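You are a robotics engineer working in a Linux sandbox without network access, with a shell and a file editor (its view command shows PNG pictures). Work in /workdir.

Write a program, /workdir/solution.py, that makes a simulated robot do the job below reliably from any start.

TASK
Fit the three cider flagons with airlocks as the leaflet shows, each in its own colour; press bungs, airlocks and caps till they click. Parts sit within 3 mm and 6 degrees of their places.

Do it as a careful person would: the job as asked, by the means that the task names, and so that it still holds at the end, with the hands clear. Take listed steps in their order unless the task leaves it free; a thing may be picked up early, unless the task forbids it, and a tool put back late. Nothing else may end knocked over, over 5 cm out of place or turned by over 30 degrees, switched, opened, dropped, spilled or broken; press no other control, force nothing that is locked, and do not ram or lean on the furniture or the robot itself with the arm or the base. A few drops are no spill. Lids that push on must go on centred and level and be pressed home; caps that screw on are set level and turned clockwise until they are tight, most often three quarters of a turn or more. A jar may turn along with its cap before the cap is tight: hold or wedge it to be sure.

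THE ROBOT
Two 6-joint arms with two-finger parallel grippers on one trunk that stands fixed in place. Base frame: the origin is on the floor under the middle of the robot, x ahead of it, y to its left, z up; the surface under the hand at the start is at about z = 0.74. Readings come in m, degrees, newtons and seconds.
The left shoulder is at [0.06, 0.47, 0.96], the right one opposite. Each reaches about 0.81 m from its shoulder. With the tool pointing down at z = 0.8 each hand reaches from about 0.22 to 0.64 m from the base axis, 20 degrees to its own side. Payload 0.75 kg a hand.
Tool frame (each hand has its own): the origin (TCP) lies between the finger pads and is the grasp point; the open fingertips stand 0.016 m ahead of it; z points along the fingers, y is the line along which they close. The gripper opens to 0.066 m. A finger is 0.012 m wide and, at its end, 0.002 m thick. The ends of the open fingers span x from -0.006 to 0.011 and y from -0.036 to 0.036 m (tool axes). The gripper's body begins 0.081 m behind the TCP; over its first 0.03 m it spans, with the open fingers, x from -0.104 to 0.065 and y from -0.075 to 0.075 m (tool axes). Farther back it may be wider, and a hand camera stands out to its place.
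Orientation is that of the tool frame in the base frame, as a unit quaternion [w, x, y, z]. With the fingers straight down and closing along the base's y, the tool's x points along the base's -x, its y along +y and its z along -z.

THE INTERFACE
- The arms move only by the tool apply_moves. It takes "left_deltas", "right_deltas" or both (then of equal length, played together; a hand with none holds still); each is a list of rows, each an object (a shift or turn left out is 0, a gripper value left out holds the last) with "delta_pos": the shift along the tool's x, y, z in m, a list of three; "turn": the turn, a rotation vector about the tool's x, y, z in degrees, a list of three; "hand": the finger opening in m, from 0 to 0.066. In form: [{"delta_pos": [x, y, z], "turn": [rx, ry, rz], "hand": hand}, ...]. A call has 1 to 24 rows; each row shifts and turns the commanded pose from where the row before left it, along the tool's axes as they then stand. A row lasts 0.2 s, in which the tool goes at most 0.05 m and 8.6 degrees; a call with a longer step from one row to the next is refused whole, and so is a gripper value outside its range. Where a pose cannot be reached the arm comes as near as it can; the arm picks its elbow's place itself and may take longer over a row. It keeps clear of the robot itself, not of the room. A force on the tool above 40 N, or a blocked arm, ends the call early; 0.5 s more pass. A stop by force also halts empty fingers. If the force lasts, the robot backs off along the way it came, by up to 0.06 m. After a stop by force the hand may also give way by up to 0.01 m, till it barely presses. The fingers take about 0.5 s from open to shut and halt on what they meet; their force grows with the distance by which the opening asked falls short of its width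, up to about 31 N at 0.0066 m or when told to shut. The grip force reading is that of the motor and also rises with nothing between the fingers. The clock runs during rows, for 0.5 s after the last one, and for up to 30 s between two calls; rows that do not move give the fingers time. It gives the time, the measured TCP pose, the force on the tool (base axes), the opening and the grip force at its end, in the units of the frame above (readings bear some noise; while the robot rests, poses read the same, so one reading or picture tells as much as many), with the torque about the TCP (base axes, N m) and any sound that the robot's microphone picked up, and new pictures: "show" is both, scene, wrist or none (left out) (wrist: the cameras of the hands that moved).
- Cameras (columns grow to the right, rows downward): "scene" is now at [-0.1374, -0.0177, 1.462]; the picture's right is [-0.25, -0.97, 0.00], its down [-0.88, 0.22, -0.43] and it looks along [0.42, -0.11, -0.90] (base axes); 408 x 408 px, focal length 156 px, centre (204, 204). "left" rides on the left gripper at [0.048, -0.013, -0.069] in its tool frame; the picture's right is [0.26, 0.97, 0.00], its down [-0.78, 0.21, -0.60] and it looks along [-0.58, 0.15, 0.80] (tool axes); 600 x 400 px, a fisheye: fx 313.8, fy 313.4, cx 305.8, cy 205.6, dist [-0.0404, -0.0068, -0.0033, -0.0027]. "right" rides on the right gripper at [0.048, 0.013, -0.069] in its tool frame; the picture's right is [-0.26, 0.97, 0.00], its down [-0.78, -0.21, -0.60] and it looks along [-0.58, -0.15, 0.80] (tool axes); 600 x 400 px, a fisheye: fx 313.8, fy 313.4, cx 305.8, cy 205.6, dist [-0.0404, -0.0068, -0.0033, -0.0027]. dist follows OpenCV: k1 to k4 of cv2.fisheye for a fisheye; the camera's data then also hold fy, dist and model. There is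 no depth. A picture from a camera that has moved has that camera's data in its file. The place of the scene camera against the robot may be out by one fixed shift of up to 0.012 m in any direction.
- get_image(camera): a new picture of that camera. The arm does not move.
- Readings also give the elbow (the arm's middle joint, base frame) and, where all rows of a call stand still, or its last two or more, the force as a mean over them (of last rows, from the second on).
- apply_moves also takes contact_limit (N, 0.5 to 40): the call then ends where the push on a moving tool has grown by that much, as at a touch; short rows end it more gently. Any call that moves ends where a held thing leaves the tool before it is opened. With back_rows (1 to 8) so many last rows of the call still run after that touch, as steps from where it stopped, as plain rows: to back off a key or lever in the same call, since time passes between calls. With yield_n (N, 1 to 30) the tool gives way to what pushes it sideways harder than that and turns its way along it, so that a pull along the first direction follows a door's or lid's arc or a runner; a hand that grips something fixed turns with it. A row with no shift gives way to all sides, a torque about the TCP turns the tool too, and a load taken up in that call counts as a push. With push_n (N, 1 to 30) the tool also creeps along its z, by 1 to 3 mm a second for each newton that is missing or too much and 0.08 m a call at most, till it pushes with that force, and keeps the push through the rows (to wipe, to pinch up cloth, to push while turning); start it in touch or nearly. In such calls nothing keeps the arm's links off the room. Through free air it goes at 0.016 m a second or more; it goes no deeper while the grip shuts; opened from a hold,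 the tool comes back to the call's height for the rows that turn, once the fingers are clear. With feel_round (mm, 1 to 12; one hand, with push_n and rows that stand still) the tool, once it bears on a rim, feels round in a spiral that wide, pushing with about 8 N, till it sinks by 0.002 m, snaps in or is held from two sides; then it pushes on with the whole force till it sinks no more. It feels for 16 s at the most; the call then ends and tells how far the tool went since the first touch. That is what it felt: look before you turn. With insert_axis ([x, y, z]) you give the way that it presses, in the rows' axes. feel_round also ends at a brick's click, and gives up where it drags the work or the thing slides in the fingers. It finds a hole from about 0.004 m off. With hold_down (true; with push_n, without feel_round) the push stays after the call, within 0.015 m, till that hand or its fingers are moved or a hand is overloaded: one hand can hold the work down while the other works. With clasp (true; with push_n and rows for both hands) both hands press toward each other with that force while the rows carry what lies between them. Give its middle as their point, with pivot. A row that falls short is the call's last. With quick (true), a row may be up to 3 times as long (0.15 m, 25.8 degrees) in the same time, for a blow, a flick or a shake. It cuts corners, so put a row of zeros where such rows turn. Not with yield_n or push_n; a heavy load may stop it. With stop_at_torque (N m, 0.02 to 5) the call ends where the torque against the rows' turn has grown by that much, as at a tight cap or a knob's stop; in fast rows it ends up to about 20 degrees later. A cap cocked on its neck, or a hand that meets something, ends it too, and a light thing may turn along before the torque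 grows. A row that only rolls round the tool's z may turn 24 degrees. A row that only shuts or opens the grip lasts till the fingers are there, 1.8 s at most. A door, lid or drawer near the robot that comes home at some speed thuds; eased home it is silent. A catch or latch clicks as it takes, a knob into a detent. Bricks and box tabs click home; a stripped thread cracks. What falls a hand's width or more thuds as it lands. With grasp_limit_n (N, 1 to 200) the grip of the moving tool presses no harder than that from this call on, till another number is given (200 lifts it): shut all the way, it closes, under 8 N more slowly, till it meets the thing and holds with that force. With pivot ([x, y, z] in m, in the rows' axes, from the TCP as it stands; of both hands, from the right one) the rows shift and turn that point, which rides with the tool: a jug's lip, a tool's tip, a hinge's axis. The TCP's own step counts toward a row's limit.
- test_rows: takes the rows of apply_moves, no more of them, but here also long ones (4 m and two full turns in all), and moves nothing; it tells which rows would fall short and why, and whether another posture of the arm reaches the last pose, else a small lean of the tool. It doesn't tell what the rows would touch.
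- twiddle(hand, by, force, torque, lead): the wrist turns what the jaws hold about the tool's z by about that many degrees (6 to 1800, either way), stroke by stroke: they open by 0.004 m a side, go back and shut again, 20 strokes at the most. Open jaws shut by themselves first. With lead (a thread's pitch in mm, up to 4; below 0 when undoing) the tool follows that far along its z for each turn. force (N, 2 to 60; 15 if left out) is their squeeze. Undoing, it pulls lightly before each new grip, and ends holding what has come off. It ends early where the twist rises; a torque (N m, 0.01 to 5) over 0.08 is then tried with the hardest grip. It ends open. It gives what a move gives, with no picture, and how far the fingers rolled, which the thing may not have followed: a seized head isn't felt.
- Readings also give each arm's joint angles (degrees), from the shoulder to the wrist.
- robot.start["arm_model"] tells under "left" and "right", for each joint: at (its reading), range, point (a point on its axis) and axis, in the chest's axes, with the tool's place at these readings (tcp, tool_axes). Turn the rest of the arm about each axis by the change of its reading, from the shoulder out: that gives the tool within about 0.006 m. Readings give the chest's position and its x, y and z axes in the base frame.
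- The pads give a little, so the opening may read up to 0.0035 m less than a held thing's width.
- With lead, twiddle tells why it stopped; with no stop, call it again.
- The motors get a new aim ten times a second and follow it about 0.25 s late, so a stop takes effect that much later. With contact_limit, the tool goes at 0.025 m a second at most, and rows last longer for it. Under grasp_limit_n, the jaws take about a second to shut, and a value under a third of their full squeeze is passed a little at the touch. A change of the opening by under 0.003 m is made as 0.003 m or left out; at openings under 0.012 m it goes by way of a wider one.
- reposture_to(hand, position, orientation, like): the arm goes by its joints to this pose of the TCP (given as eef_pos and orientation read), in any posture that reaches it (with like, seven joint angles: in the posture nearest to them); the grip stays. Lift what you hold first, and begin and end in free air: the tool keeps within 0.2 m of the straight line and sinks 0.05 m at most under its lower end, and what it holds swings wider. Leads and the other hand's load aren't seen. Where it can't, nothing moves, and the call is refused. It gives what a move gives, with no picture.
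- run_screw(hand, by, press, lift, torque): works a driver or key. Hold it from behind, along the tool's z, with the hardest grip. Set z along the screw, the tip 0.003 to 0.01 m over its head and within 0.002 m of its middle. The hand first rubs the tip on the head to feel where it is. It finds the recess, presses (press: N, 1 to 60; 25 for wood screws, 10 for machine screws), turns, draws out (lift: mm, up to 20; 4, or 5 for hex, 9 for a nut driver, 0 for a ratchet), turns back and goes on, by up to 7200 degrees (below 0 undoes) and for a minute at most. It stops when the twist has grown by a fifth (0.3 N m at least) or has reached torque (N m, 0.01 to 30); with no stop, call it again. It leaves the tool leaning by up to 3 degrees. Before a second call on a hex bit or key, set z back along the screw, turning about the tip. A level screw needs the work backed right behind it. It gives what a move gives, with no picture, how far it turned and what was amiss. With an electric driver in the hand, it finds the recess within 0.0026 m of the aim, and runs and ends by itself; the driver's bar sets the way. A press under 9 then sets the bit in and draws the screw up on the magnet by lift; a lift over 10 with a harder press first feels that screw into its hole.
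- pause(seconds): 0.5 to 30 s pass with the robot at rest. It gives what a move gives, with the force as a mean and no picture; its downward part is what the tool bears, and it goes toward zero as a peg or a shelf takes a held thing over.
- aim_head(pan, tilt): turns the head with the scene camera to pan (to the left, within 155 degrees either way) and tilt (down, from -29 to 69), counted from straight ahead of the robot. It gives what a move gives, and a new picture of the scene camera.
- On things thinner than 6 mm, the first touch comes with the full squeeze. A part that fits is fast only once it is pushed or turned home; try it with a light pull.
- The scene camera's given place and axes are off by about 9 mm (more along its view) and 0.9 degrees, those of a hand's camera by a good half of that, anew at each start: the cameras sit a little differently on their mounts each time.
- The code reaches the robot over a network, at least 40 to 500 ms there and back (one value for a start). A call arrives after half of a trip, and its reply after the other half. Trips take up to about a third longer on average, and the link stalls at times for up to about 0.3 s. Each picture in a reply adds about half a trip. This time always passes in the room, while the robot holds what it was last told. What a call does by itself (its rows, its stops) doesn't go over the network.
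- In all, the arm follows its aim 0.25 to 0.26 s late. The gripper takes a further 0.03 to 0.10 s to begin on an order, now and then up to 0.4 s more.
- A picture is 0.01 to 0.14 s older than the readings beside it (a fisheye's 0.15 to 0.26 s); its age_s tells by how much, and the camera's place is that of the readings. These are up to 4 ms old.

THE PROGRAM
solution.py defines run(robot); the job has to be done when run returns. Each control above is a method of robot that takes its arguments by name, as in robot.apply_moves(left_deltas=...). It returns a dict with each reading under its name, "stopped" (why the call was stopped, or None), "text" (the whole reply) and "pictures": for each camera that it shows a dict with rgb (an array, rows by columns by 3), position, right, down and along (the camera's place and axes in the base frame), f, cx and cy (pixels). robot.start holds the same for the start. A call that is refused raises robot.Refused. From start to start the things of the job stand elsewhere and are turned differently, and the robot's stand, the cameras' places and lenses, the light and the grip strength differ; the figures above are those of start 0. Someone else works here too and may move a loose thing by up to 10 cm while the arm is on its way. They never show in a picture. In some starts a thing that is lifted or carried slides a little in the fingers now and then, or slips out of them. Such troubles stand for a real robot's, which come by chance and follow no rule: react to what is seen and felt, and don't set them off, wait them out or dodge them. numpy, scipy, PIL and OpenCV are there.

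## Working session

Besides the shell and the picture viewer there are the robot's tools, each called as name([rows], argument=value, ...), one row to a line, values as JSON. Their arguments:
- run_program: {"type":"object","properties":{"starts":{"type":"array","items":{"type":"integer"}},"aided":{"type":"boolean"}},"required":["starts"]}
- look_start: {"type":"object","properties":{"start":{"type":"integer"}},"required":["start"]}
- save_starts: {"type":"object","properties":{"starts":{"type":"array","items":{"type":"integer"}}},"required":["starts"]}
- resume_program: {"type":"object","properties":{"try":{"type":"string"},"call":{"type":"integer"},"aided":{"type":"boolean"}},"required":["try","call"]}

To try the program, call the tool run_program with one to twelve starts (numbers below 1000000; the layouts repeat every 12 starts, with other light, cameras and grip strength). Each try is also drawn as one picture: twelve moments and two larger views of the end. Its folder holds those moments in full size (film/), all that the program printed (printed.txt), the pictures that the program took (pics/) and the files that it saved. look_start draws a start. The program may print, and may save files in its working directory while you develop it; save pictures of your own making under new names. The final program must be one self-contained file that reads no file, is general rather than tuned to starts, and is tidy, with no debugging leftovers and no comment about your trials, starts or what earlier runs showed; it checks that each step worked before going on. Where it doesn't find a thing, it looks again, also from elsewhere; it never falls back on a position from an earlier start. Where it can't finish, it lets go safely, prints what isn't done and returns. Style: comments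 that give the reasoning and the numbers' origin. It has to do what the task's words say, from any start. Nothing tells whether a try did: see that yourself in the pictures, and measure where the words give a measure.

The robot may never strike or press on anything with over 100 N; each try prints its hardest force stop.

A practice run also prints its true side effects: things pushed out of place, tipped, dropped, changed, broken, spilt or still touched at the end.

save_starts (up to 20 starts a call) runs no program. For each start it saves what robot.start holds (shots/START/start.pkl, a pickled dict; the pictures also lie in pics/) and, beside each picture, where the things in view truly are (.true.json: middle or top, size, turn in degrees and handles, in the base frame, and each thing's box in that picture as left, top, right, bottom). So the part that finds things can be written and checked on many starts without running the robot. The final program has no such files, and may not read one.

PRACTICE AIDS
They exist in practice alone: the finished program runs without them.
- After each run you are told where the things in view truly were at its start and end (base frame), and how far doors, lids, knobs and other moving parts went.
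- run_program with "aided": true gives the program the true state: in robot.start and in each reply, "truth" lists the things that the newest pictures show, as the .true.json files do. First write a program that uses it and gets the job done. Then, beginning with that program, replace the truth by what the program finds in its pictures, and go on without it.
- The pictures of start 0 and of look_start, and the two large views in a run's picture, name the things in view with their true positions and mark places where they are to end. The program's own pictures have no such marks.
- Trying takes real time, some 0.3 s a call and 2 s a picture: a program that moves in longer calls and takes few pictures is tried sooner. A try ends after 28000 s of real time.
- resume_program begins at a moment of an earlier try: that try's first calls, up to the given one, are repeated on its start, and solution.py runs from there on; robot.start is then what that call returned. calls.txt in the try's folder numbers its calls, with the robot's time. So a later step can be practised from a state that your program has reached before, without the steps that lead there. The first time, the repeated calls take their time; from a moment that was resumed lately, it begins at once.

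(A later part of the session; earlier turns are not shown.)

run_program(starts=[78,79,80,81,82,83,84,85,86,87,88,89], aided=true)

```text
start 78: the program ran to its end; ended at 1418 s after 820 calls; force stops 0; side effects: none; picture: runs/044_start78/film.png
truly, at the start (base frame, m): red neck ring middle [0.358, 0.34, 0.746], turned 88.0 degrees; green neck ring middle [0.508, 0.367, 0.746], turned -117.0 degrees; float bell middle [0.545, -0.407, 0.761], turned -145.0 degrees; purple neck ring middle [0.503, 0.252, 0.746], turned 171.0 degrees; float bell middle [0.309, -0.436, 0.761], turned 128.0 degrees; red bung middle [0.662, 0.248, 0.753], turned -132.0 degrees; red airlock middle [0.549, -0.014, 0.757], turned -34.0 degrees; red dust cap middle [0.338, -0.229, 0.751], turned -16.0 degrees; green bung middle [0.546, 0.449, 0.753], turned 147.0 degrees; green airlock middle [0.601, -0.312, 0.757], turned -115.0 degrees; green dust cap middle [0.359, -0.353, 0.751], turned 134.0 degrees; purple bung middle [0.388, 0.249, 0.753], turned 158.0 degrees; purple airlock middle [0.327, -0.072, 0.757], turned 126.0 degrees; purple dust cap middle [0.558, -0.089, 0.751], turned 56.0 degrees; flagon carrier middle [0.45, 0.0, 0.81], turned -90.0 degrees; airlock stand middle [0.445, -0.32, 0.753], turned -90.0 degrees
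truly, at the end (base frame, m): red neck ring middle [0.448, 0.107, 0.858], turned -151.0 degrees; float bell middle [0.447, -0.004, 0.932], turned 129.0 degrees; green neck ring middle [0.447, -0.003, 0.858], turned 131.0 degrees; float bell middle [0.444, -0.115, 0.932], turned -107.0 degrees; purple neck ring middle [0.445, -0.113, 0.858], turned -157.0 degrees; red bung middle [0.449, 0.106, 0.879], turned -147.0 degrees; red airlock middle [0.449, 0.106, 0.909], turned -118.0 degrees; red dust cap middle [0.449, 0.106, 0.948], turned 73.0 degrees; green bung middle [0.447, -0.004, 0.879], turned 34.0 degrees; green airlock middle [0.447, -0.004, 0.909], turned -159.0 degrees; green dust cap middle [0.447, -0.004, 0.948], turned -99.0 degrees; purple bung middle [0.445, -0.114, 0.879], turned -175.0 degrees; purple airlock middle [0.445, -0.114, 0.909], turned -163.0 degrees; purple dust cap middle [0.445, -0.114, 0.948], turned -1.0 degrees

start 79: the program ran to its end; ended at 1503 s after 876 calls; force stops 0; side effects: none; picture: runs/044_start79/film.png
truly, at the start (base frame, m): red neck ring middle [0.362, 0.049, 0.746], turned 127.0 degrees; float bell middle [0.358, -0.227, 0.761], turned -16.0 degrees; green neck ring middle [0.441, 0.369, 0.746], turned -85.0 degrees; float bell middle [0.573, -0.353, 0.761], turned 98.0 degrees; purple neck ring middle [0.64, -0.035, 0.746], turned -56.0 degrees; float bell middle [0.668, -0.289, 0.761], turned 67.0 degrees; red bung middle [0.497, 0.272, 0.753], turned -34.0 degrees; red airlock middle [0.628, -0.165, 0.757], turned 34.0 degrees; red dust cap middle [0.354, -0.343, 0.751], turned -43.0 degrees; green bung middle [0.396, 0.22, 0.753], turned -61.0 degrees; green airlock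 middle [0.479, -0.154, 0.757], turned -3.0 degrees; green dust cap middle [0.58, -0.263, 0.751], turned 145.0 degrees; purple bung middle [0.356, 0.452, 0.753], turned 43.0 degrees; purple airlock middle [0.503, -0.421, 0.757], turned -173.0 degrees; purple dust cap middle [0.397, -0.136, 0.751], turned -69.0 degrees; flagon carrier middle [0.5, 0.05, 0.81], turned -90.0 degrees
truly, at the end (base frame, m): red neck ring middle [0.5, 0.16, 0.858], turned 133.0 degrees; float bell middle [0.499, 0.05, 0.932], turned 135.0 degrees; green neck ring middle [0.497, 0.051, 0.858], turned -2.0 degrees; purple neck ring middle [0.497, -0.059, 0.858], turned 88.0 degrees; float bell middle [0.496, -0.061, 0.932], turned 97.0 degrees; red bung middle [0.5, 0.16, 0.879], turned 27.0 degrees; red airlock middle [0.5, 0.16, 0.909], turned -59.0 degrees; red dust cap middle [0.5, 0.16, 0.948], turned 74.0 degrees; green bung middle [0.498, 0.05, 0.879], turned -146.0 degrees; green airlock middle [0.498, 0.05, 0.909], turned -159.0 degrees; green dust cap middle [0.498, 0.05, 0.948], turned 99.0 degrees; purple bung middle [0.497, -0.06, 0.879], turned 73.0 degrees; purple airlock middle [0.497, -0.06, 0.909], turned -180.0 degrees; purple dust cap middle [0.497, -0.06, 0.948], turned -1.0 degrees

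start 80: the program ran to its end; ended at 1050 s after 661 calls; force stops 0; side effects: none; picture: runs/044_start80/film.png
truly, at the start (base frame, m): red neck ring middle [0.427, 0.127, 0.746], turned 119.0 degrees; float bell middle [0.68, -0.583, 0.761], turned -75.0 degrees; green neck ring middle [0.325, -0.011, 0.746], turned -5.0 degrees; float bell middle [0.606, -0.547, 0.761], turned 20.0 degrees; purple neck ring middle [0.453, 0.026, 0.746], turned 159.0 degrees; float bell middle [0.567, -0.501, 0.761], turned -37.0 degrees; red bung middle [0.42, 0.263, 0.753], turned 153.0 degrees; red airlock middle [0.536, -0.745, 0.757], turned -76.0 degrees; red dust cap middle [0.59, -0.405, 0.751], turned -48.0 degrees; green bung middle [0.349, -0.136, 0.753], turned 27.0 degrees; green airlock middle [0.514, -0.458, 0.757], turned 47.0 degrees; green dust cap middle [0.331, -0.486, 0.751], turned -172.0 degrees; purple bung middle [0.573, -0.248, 0.753], turned 99.0 degrees; purple airlock middle [0.294, -0.251, 0.757], turned -109.0 degrees; purple dust cap middle [0.365, -0.729, 0.751], turned 62.0 degrees; flagon carrier middle [0.45, -0.25, 0.81], turned -90.0 degrees
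truly, at the end (base frame, m): red neck ring middle [0.45, -0.139, 0.858], turned 51.0 degrees; green neck ring middle [0.449, -0.251, 0.858], turned -36.0 degrees; float bell middle [0.449, -0.361, 0.932], turned 42.0 degrees; purple neck ring middle [0.45, -0.36, 0.858], turned 92.0 degrees; float bell middle [0.45, -0.25, 0.932], turned 0.0 degrees; red bung middle [0.45, -0.14, 0.879], turned -171.0 degrees; red airlock middle [0.45, -0.14, 0.909], turned -159.0 degrees; red dust cap middle [0.45, -0.14, 0.948], turned -17.0 degrees; green bung middle [0.45, -0.25, 0.879], turned 41.0 degrees; green airlock middle [0.45, -0.25, 0.909], turned 79.0 degrees; green dust cap middle [0.45, -0.25, 0.948], turned -7.0 degrees; purple bung middle [0.45, -0.36, 0.879], turned -21.0 degrees; purple airlock middle [0.45, -0.36, 0.909], turned -178.0 degrees; purple dust cap middle [0.45, -0.36, 0.948], turned -155.0 degrees; airlock stand middle [0.445, -0.57, 0.753], turned -90.0 degrees

start 81: the program ran to its end; ended at 1371 s after 850 calls; force stops 0; side effects: none; picture: runs/044_start81/film.png
truly, at the start (base frame, m): red neck ring middle [0.352, 0.252, 0.746], turned 66.0 degrees; float bell middle [0.629, -0.216, 0.761], turned -99.0 degrees; green neck ring middle [0.374, 0.108, 0.746], turned -63.0 degrees; float bell middle [0.349, -0.352, 0.761], turned 122.0 degrees; purple neck ring middle [0.531, 0.272, 0.746], turned -63.0 degrees; float bell middle [0.364, -0.569, 0.761], turned -164.0 degrees; red bung middle [0.623, 0.136, 0.753], turned -56.0 degrees; red airlock middle [0.647, -0.596, 0.757], turned 76.0 degrees; red dust cap middle [0.741, -0.356, 0.751], turned -39.0 degrees; green bung middle [0.344, -0.087, 0.753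], turned -116.0 degrees; green airlock middle [0.592, -0.484, 0.757], turned -156.0 degrees; green dust cap middle [0.513, -0.629, 0.751], turned -18.0 degrees; purple bung middle [0.708, 0.256, 0.753], turned 167.0 degrees; purple airlock middle [0.626, -0.05, 0.757], turned -51.0 degrees; purple dust cap middle [0.399, -0.222, 0.751], turned 59.0 degrees; flagon carrier middle [0.5, -0.15, 0.81], turned -90.0 degrees
truly, at the end (base frame, m): red neck ring middle [0.498, -0.041, 0.858], turned 133.0 degrees; green neck ring middle [0.498, -0.153, 0.858], turned -115.0 degrees; float bell middle [0.497, -0.262, 0.932], turned -125.0 degrees; purple neck ring middle [0.497, -0.262, 0.858], turned -132.0 degrees; float bell middle [0.497, -0.042, 0.932], turned -21.0 degrees; red bung middle [0.498, -0.042, 0.879], turned -48.0 degrees; red dust cap middle [0.498, -0.042, 0.948], turned -47.0 degrees; green dust cap middle [0.498, -0.152, 0.948], turned 79.0 degrees; purple bung middle [0.498, -0.262, 0.879], turned 129.0 degrees; purple airlock middle [0.498, -0.262, 0.909], turned -143.0 degrees; purple dust cap middle [0.498, -0.262, 0.948], turned 104.0 degrees; airlock stand middle [0.495, -0.47, 0.753], turned -90.0 degrees

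start 82: the program ran to its end; ended at 1346 s after 761 calls; force stops 1, the hardest at 40 N; side effects: none; picture: runs/044_start82/film.png
truly, at the start (base frame, m): red neck ring middle [0.323, 0.224, 0.746], turned -134.0 degrees; float bell middle [0.487, -0.455, 0.761], turned 157.0 degrees; green neck ring middle [0.298, 0.382, 0.746], turned -79.0 degrees; float bell middle [0.551, -0.346, 0.761], turned 14.0 degrees; purple neck ring middle [0.572, 0.001, 0.746], turned -2.0 degrees; float bell middle [0.373, -0.29, 0.761], turned 46.0 degrees; red bung middle [0.667, 0.357, 0.753], turned 133.0 degrees; red airlock middle [0.574, -0.102, 0.757], turned 75.0 degrees; red dust cap middle [0.553, -0.228, 0.751], turned 126.0 degrees; green bung middle [0.569, 0.287, 0.753], turned 155.0 degrees; green airlock middle [0.577, -0.433, 0.757], turned -64.0 degrees; green dust cap middle [0.675, -0.234, 0.751], turned 1.0 degrees; purple bung middle [0.558, 0.212, 0.753], turned -36.0 degrees; purple airlock middle [0.304, -0.254, 0.757], turned -177.0 degrees; purple dust cap middle [0.33, -0.094, 0.751], turned -157.0 degrees; flagon carrier middle [0.45, 0.0, 0.81], turned -90.0 degrees
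truly, at the end (base frame, m): red neck ring middle [0.446, 0.112, 0.858], turned 121.0 degrees; green neck ring middle [0.446, 0.003, 0.858], turned 123.0 degrees; float bell middle [0.448, -0.109, 0.932], turned 52.0 degrees; purple neck ring middle [0.449, -0.109, 0.858], turned 41.0 degrees; float bell middle [0.448, 0.003, 0.932], turned 152.0 degrees; red bung middle [0.446, 0.112, 0.879], turned 111.0 degrees; red airlock middle [0.446, 0.112, 0.909], turned -155.0 degrees; red dust cap middle [0.446, 0.112, 0.948], turned 96.0 degrees; green bung middle [0.448, 0.002, 0.879], turned 93.0 degrees; green airlock middle [0.448, 0.002, 0.909], turned -156.0 degrees; green dust cap middle [0.448, 0.002, 0.948], turned 31.0 degrees; purple bung middle [0.45, -0.108, 0.879], turned -6.0 degrees; purple airlock middle [0.45, -0.108, 0.909], turned -118.0 degrees; purple dust cap middle [0.45, -0.108, 0.948], turned -105.0 degrees

start 83: the program ran to its end; ended at 1274 s after 696 calls; force stops 0; side effects: none; picture: runs/044_start83/film.png
truly, at the start (base frame, m): red neck ring middle [0.287, -0.126, 0.746], turned -15.0 degrees; float bell middle [0.392, -0.728, 0.761], turned -9.0 degrees; green neck ring middle [0.252, 0.121, 0.746], turned -87.0 degrees; float bell middle [0.293, -0.493, 0.761], turned 117.0 degrees; purple neck ring middle [0.581, 0.011, 0.746], turned 133.0 degrees; float bell middle [0.333, -0.615, 0.761], turned -2.0 degrees; red bung middle [0.549, 0.207, 0.753], turned -129.0 degrees; red airlock middle [0.55, -0.412, 0.757], turned -174.0 degrees; red dust cap middle [0.317, -0.763, 0.751], turned 18.0 degrees; green bung middle [0.563, -0.156, 0.753], turned 74.0 degrees; green airlock middle [0.52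, -0.52, 0.757], turned -60.0 degrees; green dust cap middle [0.554, -0.615, 0.751], turned 141.0 degrees; purple bung middle [0.542, -0.243, 0.753], turned 58.0 degrees; purple airlock middle [0.29, -0.377, 0.757], turned 114.0 degrees; purple dust cap middle [0.511, -0.334, 0.751], turned 13.0 degrees; flagon carrier middle [0.4, -0.25, 0.81], turned -90.0 degrees
truly, at the end (base frame, m): red neck ring middle [0.401, -0.14, 0.858], turned 75.0 degrees; float bell middle [0.4, -0.14, 0.932], turned 148.0 degrees; green neck ring middle [0.4, -0.25, 0.858], turned -128.0 degrees; float bell middle [0.399, -0.25, 0.932], turned -78.0 degrees; purple neck ring middle [0.4, -0.359, 0.858], turned 58.0 degrees; float bell middle [0.401, -0.359, 0.932], turned 163.0 degrees; red bung middle [0.4, -0.14, 0.879], turned -105.0 degrees; red airlock middle [0.4, -0.14, 0.909], turned -173.0 degrees; red dust cap middle [0.4, -0.14, 0.948], turned -147.0 degrees; green bung middle [0.4, -0.25, 0.879], turned 51.0 degrees; green airlock middle [0.4, -0.25, 0.909], turned -165.0 degrees; green dust cap middle [0.4, -0.25, 0.948], turned -143.0 degrees; purple bung middle [0.4, -0.36, 0.879], turned 31.0 degrees; purple airlock middle [0.4, -0.36, 0.909], turned -174.0 degrees; purple dust cap middle [0.4, -0.36, 0.948], turned -114.0 degrees; airlock stand middle [0.395, -0.57, 0.753], turned -90.0 degrees

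start 84: the program ran to its end; ended at 1030 s after 648 calls; force stops 0; side effects: none; picture: runs/044_start84/film.png
truly, at the start (base frame, m): red neck ring middle [0.33, -0.066, 0.746], turned 128.0 degrees; float bell middle [0.3, -0.524, 0.761], turned 119.0 degrees; green neck ring middle [0.528, 0.039, 0.746], turned -149.0 degrees; float bell middle [0.256, -0.506, 0.761], turned -14.0 degrees; purple neck ring middle [0.263, -0.424, 0.746], turned -10.0 degrees; float bell middle [0.516, -0.701, 0.761], turned 3.0 degrees; red bung middle [0.499, -0.054, 0.753], turned -123.0 degrees; red airlock middle [0.528, -0.306, 0.757], turned -53.0 degrees; red dust cap middle [0.292, -0.618, 0.751], turned -7.0 degrees; green airlock middle [0.514, -0.599, 0.757], turned -160.0 degrees; green dust cap middle [0.592, -0.408, 0.751], turned -29.0 degrees; purple bung middle [0.34, 0.169, 0.753], turned 45.0 degrees; purple airlock middle [0.46, -0.725, 0.757], turned -94.0 degrees; purple dust cap middle [0.298, -0.172, 0.751], turned -130.0 degrees; flagon carrier middle [0.4, -0.3, 0.81], turned -90.0 degrees; airlock stand middle [0.395, -0.62, 0.753], turned -90.0 degrees
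truly, at the end (base frame, m): red neck ring middle [0.399, -0.191, 0.858], turned 57.0 degrees; float bell middle [0.401, -0.299, 0.932], turned 29.0 degrees; green neck ring middle [0.4, -0.299, 0.858], turned 136.0 degrees; float bell middle [0.4, -0.41, 0.932], turned -89.0 degrees; purple neck ring middle [0.4, -0.41, 0.858], turned 149.0 degrees; red bung middle [0.4, -0.19, 0.879], turned -130.0 degrees; red dust cap middle [0.4, -0.19, 0.948], turned -62.0 degrees; green bung middle [0.4, -0.3, 0.879], turned 12.0 degrees; green airlock middle [0.4, -0.3, 0.909], turned -171.0 degrees; green dust cap middle [0.4, -0.3, 0.948], turned -51.0 degrees; purple bung middle [0.4, -0.41, 0.879], turned 44.0 degrees; purple airlock middle [0.4, -0.41, 0.909], turned 144.0 degrees; purple dust cap middle [0.4, -0.41, 0.948], turned -63.0 degrees; airlock stand middle [0.395, -0.62, 0.753], turned -90.0 degrees

start 85: the program ran to its end; ended at 1371 s after 815 calls; force stops 0; side effects: none; picture: runs/044_start85/film.png
truly, at the start (base frame, m): red neck ring middle [0.334, 0.011, 0.746], turned 142.0 degrees; float bell middle [0.303, -0.546, 0.761], turned -2.0 degrees; green neck ring middle [0.54, 0.075, 0.746], turned 138.0 degrees; float bell middle [0.59, -0.256, 0.761], turned -161.0 degrees; purple neck ring middle [0.388, 0.161, 0.746], turned -54.0 degrees; float bell middle [0.286, -0.604, 0.761], turned -96.0 degrees; red bung middle [0.558, -0.089, 0.753], turned -50.0 degrees; red airlock middle [0.606, -0.433, 0.757], turned 21.0 degrees; red dust cap middle [0.641, -0.577, 0.751], turned 155.0 degrees; green bung middle [0.589, 0.168, 0.753], turned -10.0 degrees; green airlock middle [0.541, -0.466, 0.757], turned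 -94.0 degrees; green dust cap middle [0.3, -0.417, 0.751], turned -174.0 degrees; purple bung middle [0.306, 0.16, 0.753], turned 153.0 degrees; purple airlock middle [0.331, -0.257, 0.757], turned -5.0 degrees; purple dust cap middle [0.586, -0.173, 0.751], turned -101.0 degrees; flagon carrier middle [0.45, -0.2, 0.81], turned -90.0 degrees
truly, at the end (base frame, m): red neck ring middle [0.448, -0.091, 0.858], turned 156.0 degrees; float bell middle [0.448, -0.31, 0.932], turned -99.0 degrees; green neck ring middle [0.448, -0.199, 0.858], turned 26.0 degrees; float bell middle [0.448, -0.2, 0.932], turned -146.0 degrees; purple neck ring middle [0.45, -0.309, 0.858], turned 111.0 degrees; red bung middle [0.448, -0.09, 0.879], turned 29.0 degrees; red airlock middle [0.448, -0.09, 0.909], turned 130.0 degrees; red dust cap middle [0.448, -0.09, 0.948], turned -155.0 degrees; green bung middle [0.449, -0.2, 0.879], turned -138.0 degrees; green airlock middle [0.449, -0.2, 0.909], turned -112.0 degrees; green dust cap middle [0.449, -0.2, 0.948], turned 82.0 degrees; purple bung middle [0.449, -0.31, 0.879], turned 145.0 degrees; purple airlock middle [0.449, -0.31, 0.909], turned -156.0 degrees; purple dust cap middle [0.449, -0.31, 0.948], turned -124.0 degrees; airlock stand middle [0.417, -0.529, 0.753], turned -98.0 degrees

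start 86: the program ran to its end; ended at 1678 s after 784 calls; force stops 0; side effects: none; picture: runs/044_start86/film.png
truly, at the start (base frame, m): red neck ring middle [0.534, 0.217, 0.746], turned 115.0 degrees; float bell middle [0.587, -0.083, 0.761], turned -38.0 degrees; green neck ring middle [0.37, 0.222, 0.746], turned -85.0 degrees; float bell middle [0.538, -0.166, 0.761], turned 156.0 degrees; purple neck ring middle [0.373, 0.331, 0.746], turned -167.0 degrees; red bung middle [0.641, 0.114, 0.753], turned -44.0 degrees; red airlock middle [0.316, -0.61, 0.757], turned -54.0 degrees; red dust cap middle [0.57, -0.464, 0.751], turned -29.0 degrees; green bung middle [0.504, 0.299, 0.753], turned -75.0 degrees; green airlock middle [0.664, -0.374, 0.757], turned 125.0 degrees; green dust cap middle [0.58, -0.334, 0.751], turned -67.0 degrees; purple bung middle [0.392, 0.136, 0.753], turned 136.0 degrees; purple airlock middle [0.342, -0.491, 0.757], turned -64.0 degrees; purple dust cap middle [0.319, -0.206, 0.751], turned -135.0 degrees; flagon carrier middle [0.45, -0.1, 0.81], turned -90.0 degrees; airlock stand middle [0.445, -0.42, 0.753], turned -90.0 degrees
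truly, at the end (base frame, m): red neck ring middle [0.45, 0.011, 0.858], turned 100.0 degrees; float bell middle [0.449, -0.21, 0.932], turned -52.0 degrees; green neck ring middle [0.45, -0.098, 0.858], turned -26.0 degrees; float bell middle [0.451, -0.099, 0.932], turned -1.0 degrees; purple neck ring middle [0.449, -0.21, 0.858], turned 108.0 degrees; red bung middle [0.45, 0.01, 0.879], turned -82.0 degrees; red airlock middle [0.45, 0.01, 0.909], turned -164.0 degrees; red dust cap middle [0.45, 0.01, 0.948], turned 55.0 degrees; green bung middle [0.45, -0.1, 0.879], turned -45.0 degrees; green airlock middle [0.45, -0.1, 0.909], turned -172.0 degrees; green dust cap middle [0.45, -0.1, 0.948], turned -67.0 degrees; purple bung middle [0.45, -0.21, 0.879], turned 32.0 degrees; purple airlock middle [0.45, -0.21, 0.909], turned -175.0 degrees; purple dust cap middle [0.45, -0.21, 0.948], turned -60.0 degrees; airlock stand middle [0.445, -0.42, 0.753], turned -90.0 degrees

start 87: the program ran to its end; ended at 1710 s after 890 calls; force stops 0; side effects: none; picture: runs/044_start87/film.png
truly, at the start (base frame, m): red neck ring middle [0.426, 0.333, 0.746], turned -153.0 degrees; float bell middle [0.597, 0.116, 0.761], turned -147.0 degrees; green neck ring middle [0.699, 0.522, 0.746], turned -160.0 degrees; float bell middle [0.334, -0.317, 0.761], turned 166.0 degrees; purple neck ring middle [0.372, 0.111, 0.746], turned 154.0 degrees; float bell middle [0.345, -0.444, 0.761], turned 147.0 degrees; red bung middle [0.367, 0.423, 0.753], turned -63.0 degrees; red airlock middle [0.653, -0.371, 0.757], turned 67.0 degrees; red dust cap middle [0.646, -0.224, 0.751], turned 145.0 degrees; green bung middle [0.536, 0.354, 0.753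], turned 67.0 degrees; green airlock middle [0.723, -0.2, 0.757], turned -58.0 degrees; green dust cap middle [0.618, -0.006, 0.751], turned -94.0 degrees; purple bung middle [0.377, 0.224, 0.753], turned 48.0 degrees; purple airlock middle [0.396, -0.176, 0.757], turned -9.0 degrees; purple dust cap middle [0.402, -0.095, 0.751], turned -3.0 degrees; airlock stand middle [0.495, -0.27, 0.753], turned -90.0 degrees
truly, at the end (base frame, m): red neck ring middle [0.5, 0.168, 0.858], turned 117.0 degrees; float bell middle [0.498, 0.059, 0.932], turned -110.0 degrees; green neck ring middle [0.498, 0.058, 0.858], turned 155.0 degrees; float bell middle [0.497, -0.053, 0.932], turned 83.0 degrees; purple neck ring middle [0.497, -0.053, 0.858], turned 147.0 degrees; red bung middle [0.501, 0.167, 0.879], turned 164.0 degrees; red airlock middle [0.501, 0.167, 0.909], turned -146.0 degrees; red dust cap middle [0.501, 0.167, 0.948], turned -139.0 degrees; green bung middle [0.499, 0.058, 0.879], turned -7.0 degrees; green airlock middle [0.499, 0.058, 0.909], turned -119.0 degrees; green dust cap middle [0.499, 0.058, 0.948], turned -70.0 degrees; purple bung middle [0.498, -0.052, 0.879], turned -28.0 degrees; purple airlock middle [0.498, -0.052, 0.909], turned -171.0 degrees; purple dust cap middle [0.498, -0.052, 0.949], turned 140.0 degrees

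start 88: the program ran to its end; ended at 1852 s after 925 calls; force stops 0; side effects: none; picture: runs/044_start88/film.png
truly, at the start (base frame, m): red neck ring middle [0.373, 0.087, 0.746], turned -84.0 degrees; float bell middle [0.385, -0.139, 0.761], turned 84.0 degrees; green neck ring middle [0.656, 0.262, 0.746], turned -32.0 degrees; float bell middle [0.335, -0.323, 0.761], turned -24.0 degrees; purple neck ring middle [0.357, 0.238, 0.746], turned 4.0 degrees; float bell middle [0.653, -0.459, 0.761], turned -157.0 degrees; red bung middle [0.638, 0.401, 0.753], turned 2.0 degrees; red airlock middle [0.408, -0.435, 0.757], turned 130.0 degrees; red dust cap middle [0.397, -0.059, 0.751], turned -127.0 degrees; green bung middle [0.585, 0.185, 0.753], turned 83.0 degrees; green airlock middle [0.39, -0.31, 0.757], turned -87.0 degrees; green dust cap middle [0.66, -0.238, 0.751], turned -13.0 degrees; purple bung middle [0.491, 0.328, 0.753], turned 31.0 degrees; purple airlock middle [0.635, -0.009, 0.757], turned 123.0 degrees; purple dust cap middle [0.593, -0.309, 0.751], turned -14.0 degrees; flagon carrier middle [0.5, -0.05, 0.81], turned -90.0 degrees
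truly, at the end (base frame, m): red neck ring middle [0.496, 0.059, 0.858], turned -40.0 degrees; float bell middle [0.499, -0.052, 0.932], turned 152.0 degrees; green neck ring middle [0.498, -0.052, 0.858], turned -25.0 degrees; float bell middle [0.501, -0.162, 0.932], turned 96.0 degrees; purple neck ring middle [0.501, -0.161, 0.858], turned -95.0 degrees; red bung middle [0.497, 0.058, 0.879], turned -33.0 degrees; red airlock middle [0.497, 0.058, 0.909], turned -171.0 degrees; red dust cap middle [0.496, 0.058, 0.949], turned -150.0 degrees; green bung middle [0.499, -0.052, 0.879], turned 107.0 degrees; green airlock middle [0.499, -0.052, 0.909], turned 179.0 degrees; green dust cap middle [0.499, -0.052, 0.948], turned -6.0 degrees; purple bung middle [0.501, -0.162, 0.879], turned -36.0 degrees; purple airlock middle [0.501, -0.162, 0.909], turned -173.0 degrees; purple dust cap middle [0.501, -0.162, 0.948], turned 9.0 degrees

start 89: the program ran to its end; ended at 1260 s after 694 calls; force stops 0; side effects: none; picture: runs/044_start89/film.png
truly, at the start (base frame, m): red neck ring middle [0.316, 0.061, 0.746], turned 137.0 degrees; float bell middle [0.613, -0.13, 0.761], turned -65.0 degrees; green neck ring middle [0.469, 0.175, 0.746], turned -41.0 degrees; float bell middle [0.584, -0.297, 0.761], turned 159.0 degrees; purple neck ring middle [0.3, -0.055, 0.746], turned 87.0 degrees; float bell middle [0.613, -0.416, 0.761], turned 139.0 degrees; red bung middle [0.534, 0.392, 0.753], turned 140.0 degrees; red airlock middle [0.302, -0.136, 0.757], turned 135.0 degrees; red dust cap middle [0.539, -0.473, 0.751], turned -138.0 degrees; green bung middle [0.382, 0.357, 0.753], turned 147.0 degrees; green airlock middle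 [0.402, -0.533, 0.757], turned 92.0 degrees; green dust cap middle [0.335, -0.34, 0.751], turned 99.0 degrees; purple bung middle [0.591, 0.177, 0.753], turned -147.0 degrees; purple airlock middle [0.329, -0.218, 0.757], turned -159.0 degrees; purple dust cap middle [0.31, -0.444, 0.751], turned 87.0 degrees; flagon carrier middle [0.45, -0.1, 0.81], turned -90.0 degrees
truly, at the end (base frame, m): red neck ring middle [0.449, 0.01, 0.858], turned 78.0 degrees; float bell middle [0.449, -0.101, 0.932], turned -72.0 degrees; green neck ring middle [0.451, -0.1, 0.858], turned 4.0 degrees; float bell middle [0.449, -0.21, 0.932], turned 174.0 degrees; purple neck ring middle [0.45, -0.21, 0.858], turned 79.0 degrees; red bung middle [0.45, 0.01, 0.879], turned 43.0 degrees; red airlock middle [0.45, 0.01, 0.909], turned -157.0 degrees; red dust cap middle [0.45, 0.01, 0.948], turned -40.0 degrees; green bung middle [0.45, -0.1, 0.879], turned 35.0 degrees; green airlock middle [0.45, -0.1, 0.909], turned -155.0 degrees; green dust cap middle [0.45, -0.1, 0.948], turned -134.0 degrees; purple bung middle [0.45, -0.21, 0.879], turned 168.0 degrees; purple airlock middle [0.45, -0.21, 0.909], turned -170.0 degrees; purple dust cap middle [0.45, -0.21, 0.948], turned -107.0 degrees; airlock stand middle [0.445, -0.42, 0.753], turned -90.0 degrees
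```

```bash
cd /workdir; for s in $(seq 78 89); do echo "== $s"; grep -E "PRINT|Trace|!!|press_by" runs/044_start$s/log.txt | grep -v '!! snap None'; done; ls dev src
```

```text
== 78
214 PRINT fitting the purple ring: something is in the way
796   !! pop None 
820 PRINT all three airlocks are fitted
== 79
519 PRINT fitting the red airlock: the red airlock has been moved
876 PRINT all three airlocks are fitted
== 80
661 PRINT all three airlocks are fitted
== 81
846   !! snap, pop None 
850 PRINT all three airlocks are fitted
== 82
175 PRINT fitting the purple ring: the purple ring has turned in the fingers
176   !! None stopped in row 6 (left hand): the force on the tool passed its limit at 40 N (the readings 
179 PRINT fitting the purple ring: the purple ring has turned in the fingers
761 PRINT all three airlocks are fitted
== 83
50 PRINT fitting the green ring: the green ring is not where it was
261 PRINT fitting the red bung: something is in the way
696 PRINT all three airlocks are fitted
== 84
648 PRINT all three airlocks are fitted
== 85
214 PRINT moving the red bung: the red bung is not where it was
472 PRINT fitting the purple airlock: the purple airlock has turned in the fingers
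742 PRINT fitting the purple cap: something is in the way
815 PRINT all three airlocks are fitted
== 86
651 PRINT fitting the green cap: the green cap has been moved
761 PRINT fitting the red cap: the flagons were not where they had been
784 PRINT all three airlocks are fitted
== 87
100 PRINT moving the green cap: the green cap has been moved
886   !! snap, pop None 
890 PRINT all three airlocks are fitted
== 88
47 PRINT moving the red ring: the red ring has been moved
172   !! None stopped in row 2 (left hand): the held thing left the tool; the commanded pose is now the  
182 PRINT sliding the carrier: stopped in row 2 (left hand): the held thing left the tool; the commanded pose is now the measured one
763 PRINT fitting the white bell: something is in the way
795 PRINT fitting the green cap: something is in the way
925 PRINT all three airlocks are fitted
== 89
690   !! snap, pop None 
694 PRINT all three airlocks are fitted
dev:
B.pkl
base0.py
bells.py
build.sh
cal0.pkl
cal1.pkl
cal10.pkl
cal11.pkl
cal2.pkl
cal3.pkl
cal4.pkl
cal5.pkl
cal6.pkl
cal7.pkl
cal8.pkl
cal9.pkl
d0.pkl
d1.pkl
d10.pkl
d11.pkl
d2.pkl
d3.pkl
d4.pkl
d5.pkl
d6.pkl
d7.pkl
d8.pkl
d9.pkl
data.py
e1.py
e10.py
e11.py
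e12.py
e13.py
e2.py
e3.py
e4.py
e5.py
e6.py
e7.py
e8.py
e9.py
ed.py
exp.py
exp_lib.py
exp_pull.py
exp_trouble.py
extra.py
f1.py
g1.py
g2.py
h1.py
h2.py
hook.py
layouts.pkl
lib.py
mkres.py
mounts.pkl
mounts2.pkl
p1.py
p2.py
p3.py
p4.py
p5.py
p6.py
p7.py
p8.py
plot.py
pnp0.pkl
pnp1.pkl
pnp10.pkl
pnp11.pkl
pnp2.pkl
pnp3.pkl
pnp4.pkl
pnp5.pkl
pnp6.pkl
pnp7.pkl
pnp8.pkl
pnp9.pkl
q1.py
q2.py
q3.py
r1.py
r10.py
r11.py
r12.py
r2.py
r3.py
r4.py
r5.py
r6.py
r7.py
r8.py
r9.py
rows.pkl
s1.py
s2.py
s3.py
s4.py
s5.py
s6.py
s7.py
shape.pkl
sheet.py
sim.py
src_021
src_023
src_025
src_028
src_030
src_039
src_043
t1.py
t2.py
t3.py
t4.py
t5.py
t6.py
t7.py
u1.py
u2.py
u3.py
u4.py
u5.py
u6.py
u7.py
vis0.py
w1.py
w2.py
w3.py
w4.py
x0.py
x9.py

src:
00_head.py
10_arm.py
20_shapes.py
30_view.py
40_find.py
50_plan.py
60_job.py
```

```bash
cd /workdir; cat dev/g1.py; wc -l src/*; cat dev/build.sh
```

```text
import glob,re,numpy as np,pickle
np.set_printoptions(precision=1,suppress=True,linewidth=200)
vec=lambda s:np.array(s.split(),float)
rows=[]
for f in sorted(glob.glob('/workdir/runs/04[0-3]*/log.txt')):
    L=open(f).read().split('\n'); D=pickle.load(open(f[:-7]+'d.pkl','rb'))['calls']; seen=set(); cur=None
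    for i,l in enumerate(L):
        m=re.match(r'(\d+) (take|insert|press|press_by_sides|put_down) (.*)',l)
        if m:
            if m[2]=='take': part=m[3].split(' [')[0]
            cur=(m[2],part)
        if 'pop' in l and '!!' in l and cur[0]!='press': print(f[14:25],'POP in',cur,l.split()[0],'|',L[i+1][:90].strip())
        if m and m[2]=='press' and 'cap' in m[3] and m[3].split(' clock')[0] not in seen:
            seen.add(m[3].split(' clock')[0]); arr=L[i+1]; j=i+2; P=[]; ev=''; n0=None
            while not re.match(r'\d+ (take|insert|press|PRINT|prepare|arrive)',L[j]):
                if ' go1 ' in L[j] and not P: n0=int(L[j].split()[0])
                if '!!' in L[j]: ev+=L[j].split('!!')[1].replace('None','').strip()+'@%d '%len(P)
                if ' push ' in L[j]: P.append(int(L[j].split()[0]))
                j+=1
            if not P: print('no push',f[14:25],ev); continue
            h=arr.split()[2]; sh=np.array([.06,-.47 if h=='right' else .47])
            pos=np.array([D[n-1][h+'_eef_pos'] for n in [n0]+P]); u=pos[0,:2]-sh; r=np.hypot(*u); u/=r; d=(pos-pos[0])*1000
            k=min([int(x) for x in re.findall(r'@(\d+)',ev)]+[len(P)-1])
            rad,tan=d[:,:2]@u,d[:,:2]@[-u[1],u[0]]
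            rows.append(('pop' in ev,r,'%s %s r%.2f %s n%d before(rad %.1f tan %.1f z %.1f) after(%.1f %.1f %.1f) %s'%(f[14:25],h[0],r,' '.join(arr.split()[3:5]),k+1,rad[k],tan[k],d[k,2],rad[k+1],tan[k+1],d[k+1,2],ev)))
for r in sorted(rows): 
    if r[0]: print(r[2])
ok=[r for r in rows if not r[0]]; print(len(ok),len(rows))
for r in sorted(ok)[::3]: print(r[2])
    75 src/00_head.py
   214 src/10_arm.py
    95 src/20_shapes.py
   226 src/30_view.py
   258 src/40_find.py
   436 src/50_plan.py
   646 src/60_job.py
  1950 total
cd /workdir; cat src/*.py > solution.py; [ "$1" = final ] || cat dev/hook.py >> solution.py; python -c "import solution" && wc -l solution.py
```

```bash
cd /workdir; sed -i "s/04\[0-3\]/044/" dev/g1.py; python dev/g1.py; for s in 78 81 87 89; do echo "== $s"; grep -c "snap" runs/044_start$s/log.txt; grep -n -B8 -A30 "pop" runs/044_start$s/log.txt | cut -c1-170 | tail -45; done
```

```text
044_start78 POP in ('insert', 'red cap') 796 | 796        go1 z 972.9 miss [ 0.4 -1.2 -4.1] F [-4.1 -8.2 -1.5]
no push 044_start87 snap@0 
no push 044_start88 snap@0 
044_start87 l r0.54 lean 10 n5 before(rad 0.3 tan 0.3 z -2.0) after(0.1 0.3 -2.8) snap, pop@4 snap@5 
044_start89 l r0.60 lean 20 n3 before(rad 0.0 tan 0.6 z -4.8) after(-0.0 0.6 -6.0) snap, pop@2 snap@3 
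044_start81 r r0.62 lean 25 n3 before(rad -0.1 tan -0.1 z -0.3) after(0.8 0.2 -1.7) snap, pop@2 snap@3 
31 34
044_start84 r r0.35 lean 10 n6 before(rad -0.2 tan 0.2 z -1.7) after(-0.1 -0.1 -2.7) snap@5 
044_start80 r r0.41 lean 10 n6 before(rad -0.4 tan -0.4 z -1.8) after(-0.5 -0.1 -2.7) snap@5 
044_start84 r r0.45 lean 10 n5 before(rad -0.0 tan 0.1 z -0.7) after(-0.3 -0.2 -1.5) snap@4 
044_start86 r r0.47 lean 10 n5 before(rad 0.6 tan -0.0 z -0.5) after(0.1 0.1 -1.3) snap@4 
044_start81 r r0.49 lean 10 n4 before(rad 0.4 tan -0.1 z -0.7) after(-0.3 0.1 -1.7) snap@3 
044_start82 l r0.53 lean 10 n5 before(rad 0.4 tan -0.3 z -1.4) after(-0.1 -0.2 -2.3) snap@4 
044_start86 r r0.54 lean 10 n4 before(rad 0.1 tan -0.1 z -0.5) after(0.2 -0.4 -1.8) snap@3 
044_start88 r r0.55 lean 10 n5 before(rad 0.3 tan 0.3 z -0.8) after(0.3 0.1 -1.6) snap@4 
044_start79 r r0.60 lean 20 n4 before(rad 0.4 tan -0.1 z -2.3) after(0.1 0.2 -3.4) snap@3 
044_start79 l r0.61 lean 20 n3 before(rad -0.1 tan 0.0 z -3.9) after(-0.3 0.4 -5.1) snap@2 
044_start88 r r0.61 lean 20 n4 before(rad 0.1 tan -0.1 z -0.4) after(0.1 -0.4 -1.7) snap@3 
== 78
10
778-790        go1 z 976.6 miss [ 0.6 -1.  -4.1] F [15.2 22.3  2.5] 
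779-791        go1 z 976.6 miss [ 0.7 -0.9 -3.9] F [-2.6 -5.2 -4.7] 
780-792        go1 z 976.6 miss [ 0.6 -0.9 -3.2] F [-0.7 -3.5 -2.9] 
781-793        go1 z 976.6 miss [-0.1 -0.9  0.2] F [-5.7 -8.7 -4.7] 
782-794      v142 see_held red cap q 0.85 n 116 moved [-0.  -0.1  0. ] 0.1° est-true [1.7 3.1 1.9] ttilt 0
783-794      v142 see_row brown flagon q 0.77 n 174 moved [ 0.7  0.4 -0.2] 0.1° est-true [1.8 2.2 2.1] ttilt 0
784-794    line_up off 1.5 in -5.8
785-795        go1 z 972.9 miss [-0.1 -0.4 -3.6] F [13.5 21.   5.6] 
786:796   !! pop None 
787-796        go1 z 972.9 miss [ 0.4 -1.2 -4.1] F [-4.1 -8.2 -1.5] 
788-797   !! snap None 
789-797        go1 z 972.9 miss [-0.5 -0.3  1.4] F [-12.  -18.2  -3.6] 
790-798        go1 z 972.9 miss [-0.7  0.2 -2.6] F [ -8.4 -13.2   1.3] 
791-799        go1 z 972.9 miss [0.1 0.9 6.8] F [ -6.6 -10.   -5.1] 
792-800        go1 z 969.4 miss [ 0.4 -0.3  0.6] F [ 7.5 12.1 -1.5] 
793-801        go1 z 967.9 miss [-0.4  0.   0. ] F [3.1 4.5 5. ] 
794-802      v143 see_held red cap q 0.85 n 116 moved [ 0.1  0.1 -0. ] 0.2° est-true [2.1 3.4 2.2] ttilt 0
795-802      v143 see_row brown flagon q 0.75 n 184 moved [-0.3 -0.1 -0.3] 0.2° est-true [1.5 2.1 1.7] ttilt 0
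796-802    line_up off 0.1 in 3.5
797-804 press red cap clock 1384.7
798-804 arrive left lean 10 roll 0 cost 0.0 q [-44  30  63   2  76   1] clock 1384.7
799-808        grip 0.0 26.2
800-809      v144 see_row brown flagon q 0.78 n 739 moved [-0.5 -0.3  4. ] 0.2° est-true [0.9 1.9 4. ] ttilt 0
801-809      v144 see_fitted red cap q 0.69 n 121 moved [0.4 0.1 0.4] 1.3° est-true [1.  1.9 3.3] ttilt 0
802-810        go6 z 992.8 miss [-0.5  1.5 -1.8] F [-4.1  3.4 -2.7] 
803-811        go1 z 986.8 miss [ 0.3  1.  -1.4] F [ 2.3 -1.3  4.2] 
804-812        go1 z 986.8 miss [-0.6  0.6 -1.2] F [-1.5  1.6 -3.8] 
805-813        go1 z 986.8 miss [0.3 0.8 0.2] F [-4.3  3.7 -4.3] 
806-814        go1 sink z 981.5 at [454.2 105.6 985.1] F [ 0.8 -0.1  4.2]
807-815        push [453.7 106.1 980.8] F [-1.9  2.2  2.3]
808-816        push [453.8 106.1 980.5] F [-2.3  2.2  5.8]
809-817   !! snap None 
810-817        push [453.8 105.8 979.4] F [ 5.7 -5.3 12.6]
811-820 PRINT all three airlocks are fitted
812-820 real time 1426.9571573734283
== 81
10
834-839        grip 0.0 21.0
835-840      v147 see_row brown flagon q 0.71 n 39 moved [ 1.3  0.  -0.3] 0.1° est-true [ 4.3  7.7 -0.3] ttilt 0
836-840      v147 see_fitted red cap q 0.86 n 137 moved [0.1 0.4 2.1] 0.1° est-true [4.4 7.9 0.7] ttilt 0
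837-841        go6 z 990.6 miss [-0.2  1.1 -1.4] F [13.2 14.8  1.8] 
838-842        go1 z 984.6 miss [ 1.  -0.3  0.2] F [15.6 17.   4. ] 
839-843        go1 sink z 977.6 at [502.9 -35.1 980.4] F [-12.5 -13.1  -0.4]
840-844        push [503.  -35.  980.3] F [-8.2 -9.1  2.3]
841-845        push [502.9 -35.2 980.1] F [-6.7 -7.3  5.4]
842:846   !! snap, pop None 
843-846        push [503.4 -34.5 978.7] F [ 8.   7.5 17.2]
844-847   !! snap None 
845-847        push [503.1 -34.8 978.6] F [ 3.1  2.4 14.3]
846-850 PRINT all three airlocks are fitted
847-850 real time 1414.796761751175
== 87
10
859-878        go1 z 986.0 miss [-0.5  0.3  1.3] F [ 15.8 -10.1   3.5] 
860-879        go1 z 986.0 miss [ 1.  -0.2  1.3] F [-14.3  10.2  -5.4] 
861-880        go1 z 986.0 miss [0.9 0.2 0.6] F [16.1 -9.8  3.1] 
862-881        go1 sink z 980.5 at [511.9 165.3 982.1] F [-2.8  1.1  1.1]
863-882        push [511.9 165.3 980.4] F [-4.2  2.4  2.4]
864-883        push [512.  165.4 980.2] F [-0.7  0.1  6.7]
865-884        push [512.  165.5 980.1] F [-10.6   6.4   4.5]
866-885        push [512.3 165.4 980. ] F [-3.   2.2  9.8]
867:886   !! snap, pop None 
868-886        push [512.1 165.5 979.2] F [ 2.1 -1.9 13.5]
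869-887   !! snap None 
870-887        push [512.1 165.7 979. ] F [ 3.4 -2.8 18.1]
871-890 PRINT all three airlocks are fitted
872-890 real time 1576.11093211174
== 89
10
694-683      v130 see_row brown flagon q 0.79 n 629 moved [-1.4  3.8  4.7] 0.4° est-true [7.8 5.8 4.7] ttilt 0
695-683      v130 see_fitted red cap q 0.84 n 144 moved [0.3 0.6 0.8] 0.8° est-true [8.  6.9 4.5] ttilt 0
696-684        go6 z 994.4 miss [ 1.1  2.  -0.3] F [ 14.  -15.8   4.4] 
697-685        go1 z 988.4 miss [ 0.4  1.  -0.7] F [ 13.1 -14.5   2.3] 
698-686        go1 z 988.4 miss [ 0.3  0.1 -0. ] F [  9.8 -10.4   1.3] 
699-687        go1 sink z 982.6 at [458.2  16.1 987.8] F [ 0.5 -0.2  4.4]
700-688        push [458.7  16.6 983.2] F [-6.   6.7  0.3]
701-689        push [458.7  16.5 983. ] F [-7.5  8.8  1.9]
702:690   !! snap, pop None 
703-690        push [458.7  16.5 981.9] F [-3.7  3.7  6.7]
704-691   !! snap None 
705-691        push [458.8  16.2 981.7] F [-2.3  2.   9.5]
706-694 PRINT all three airlocks are fitted
707-694 real time 1221.5858345031738
```

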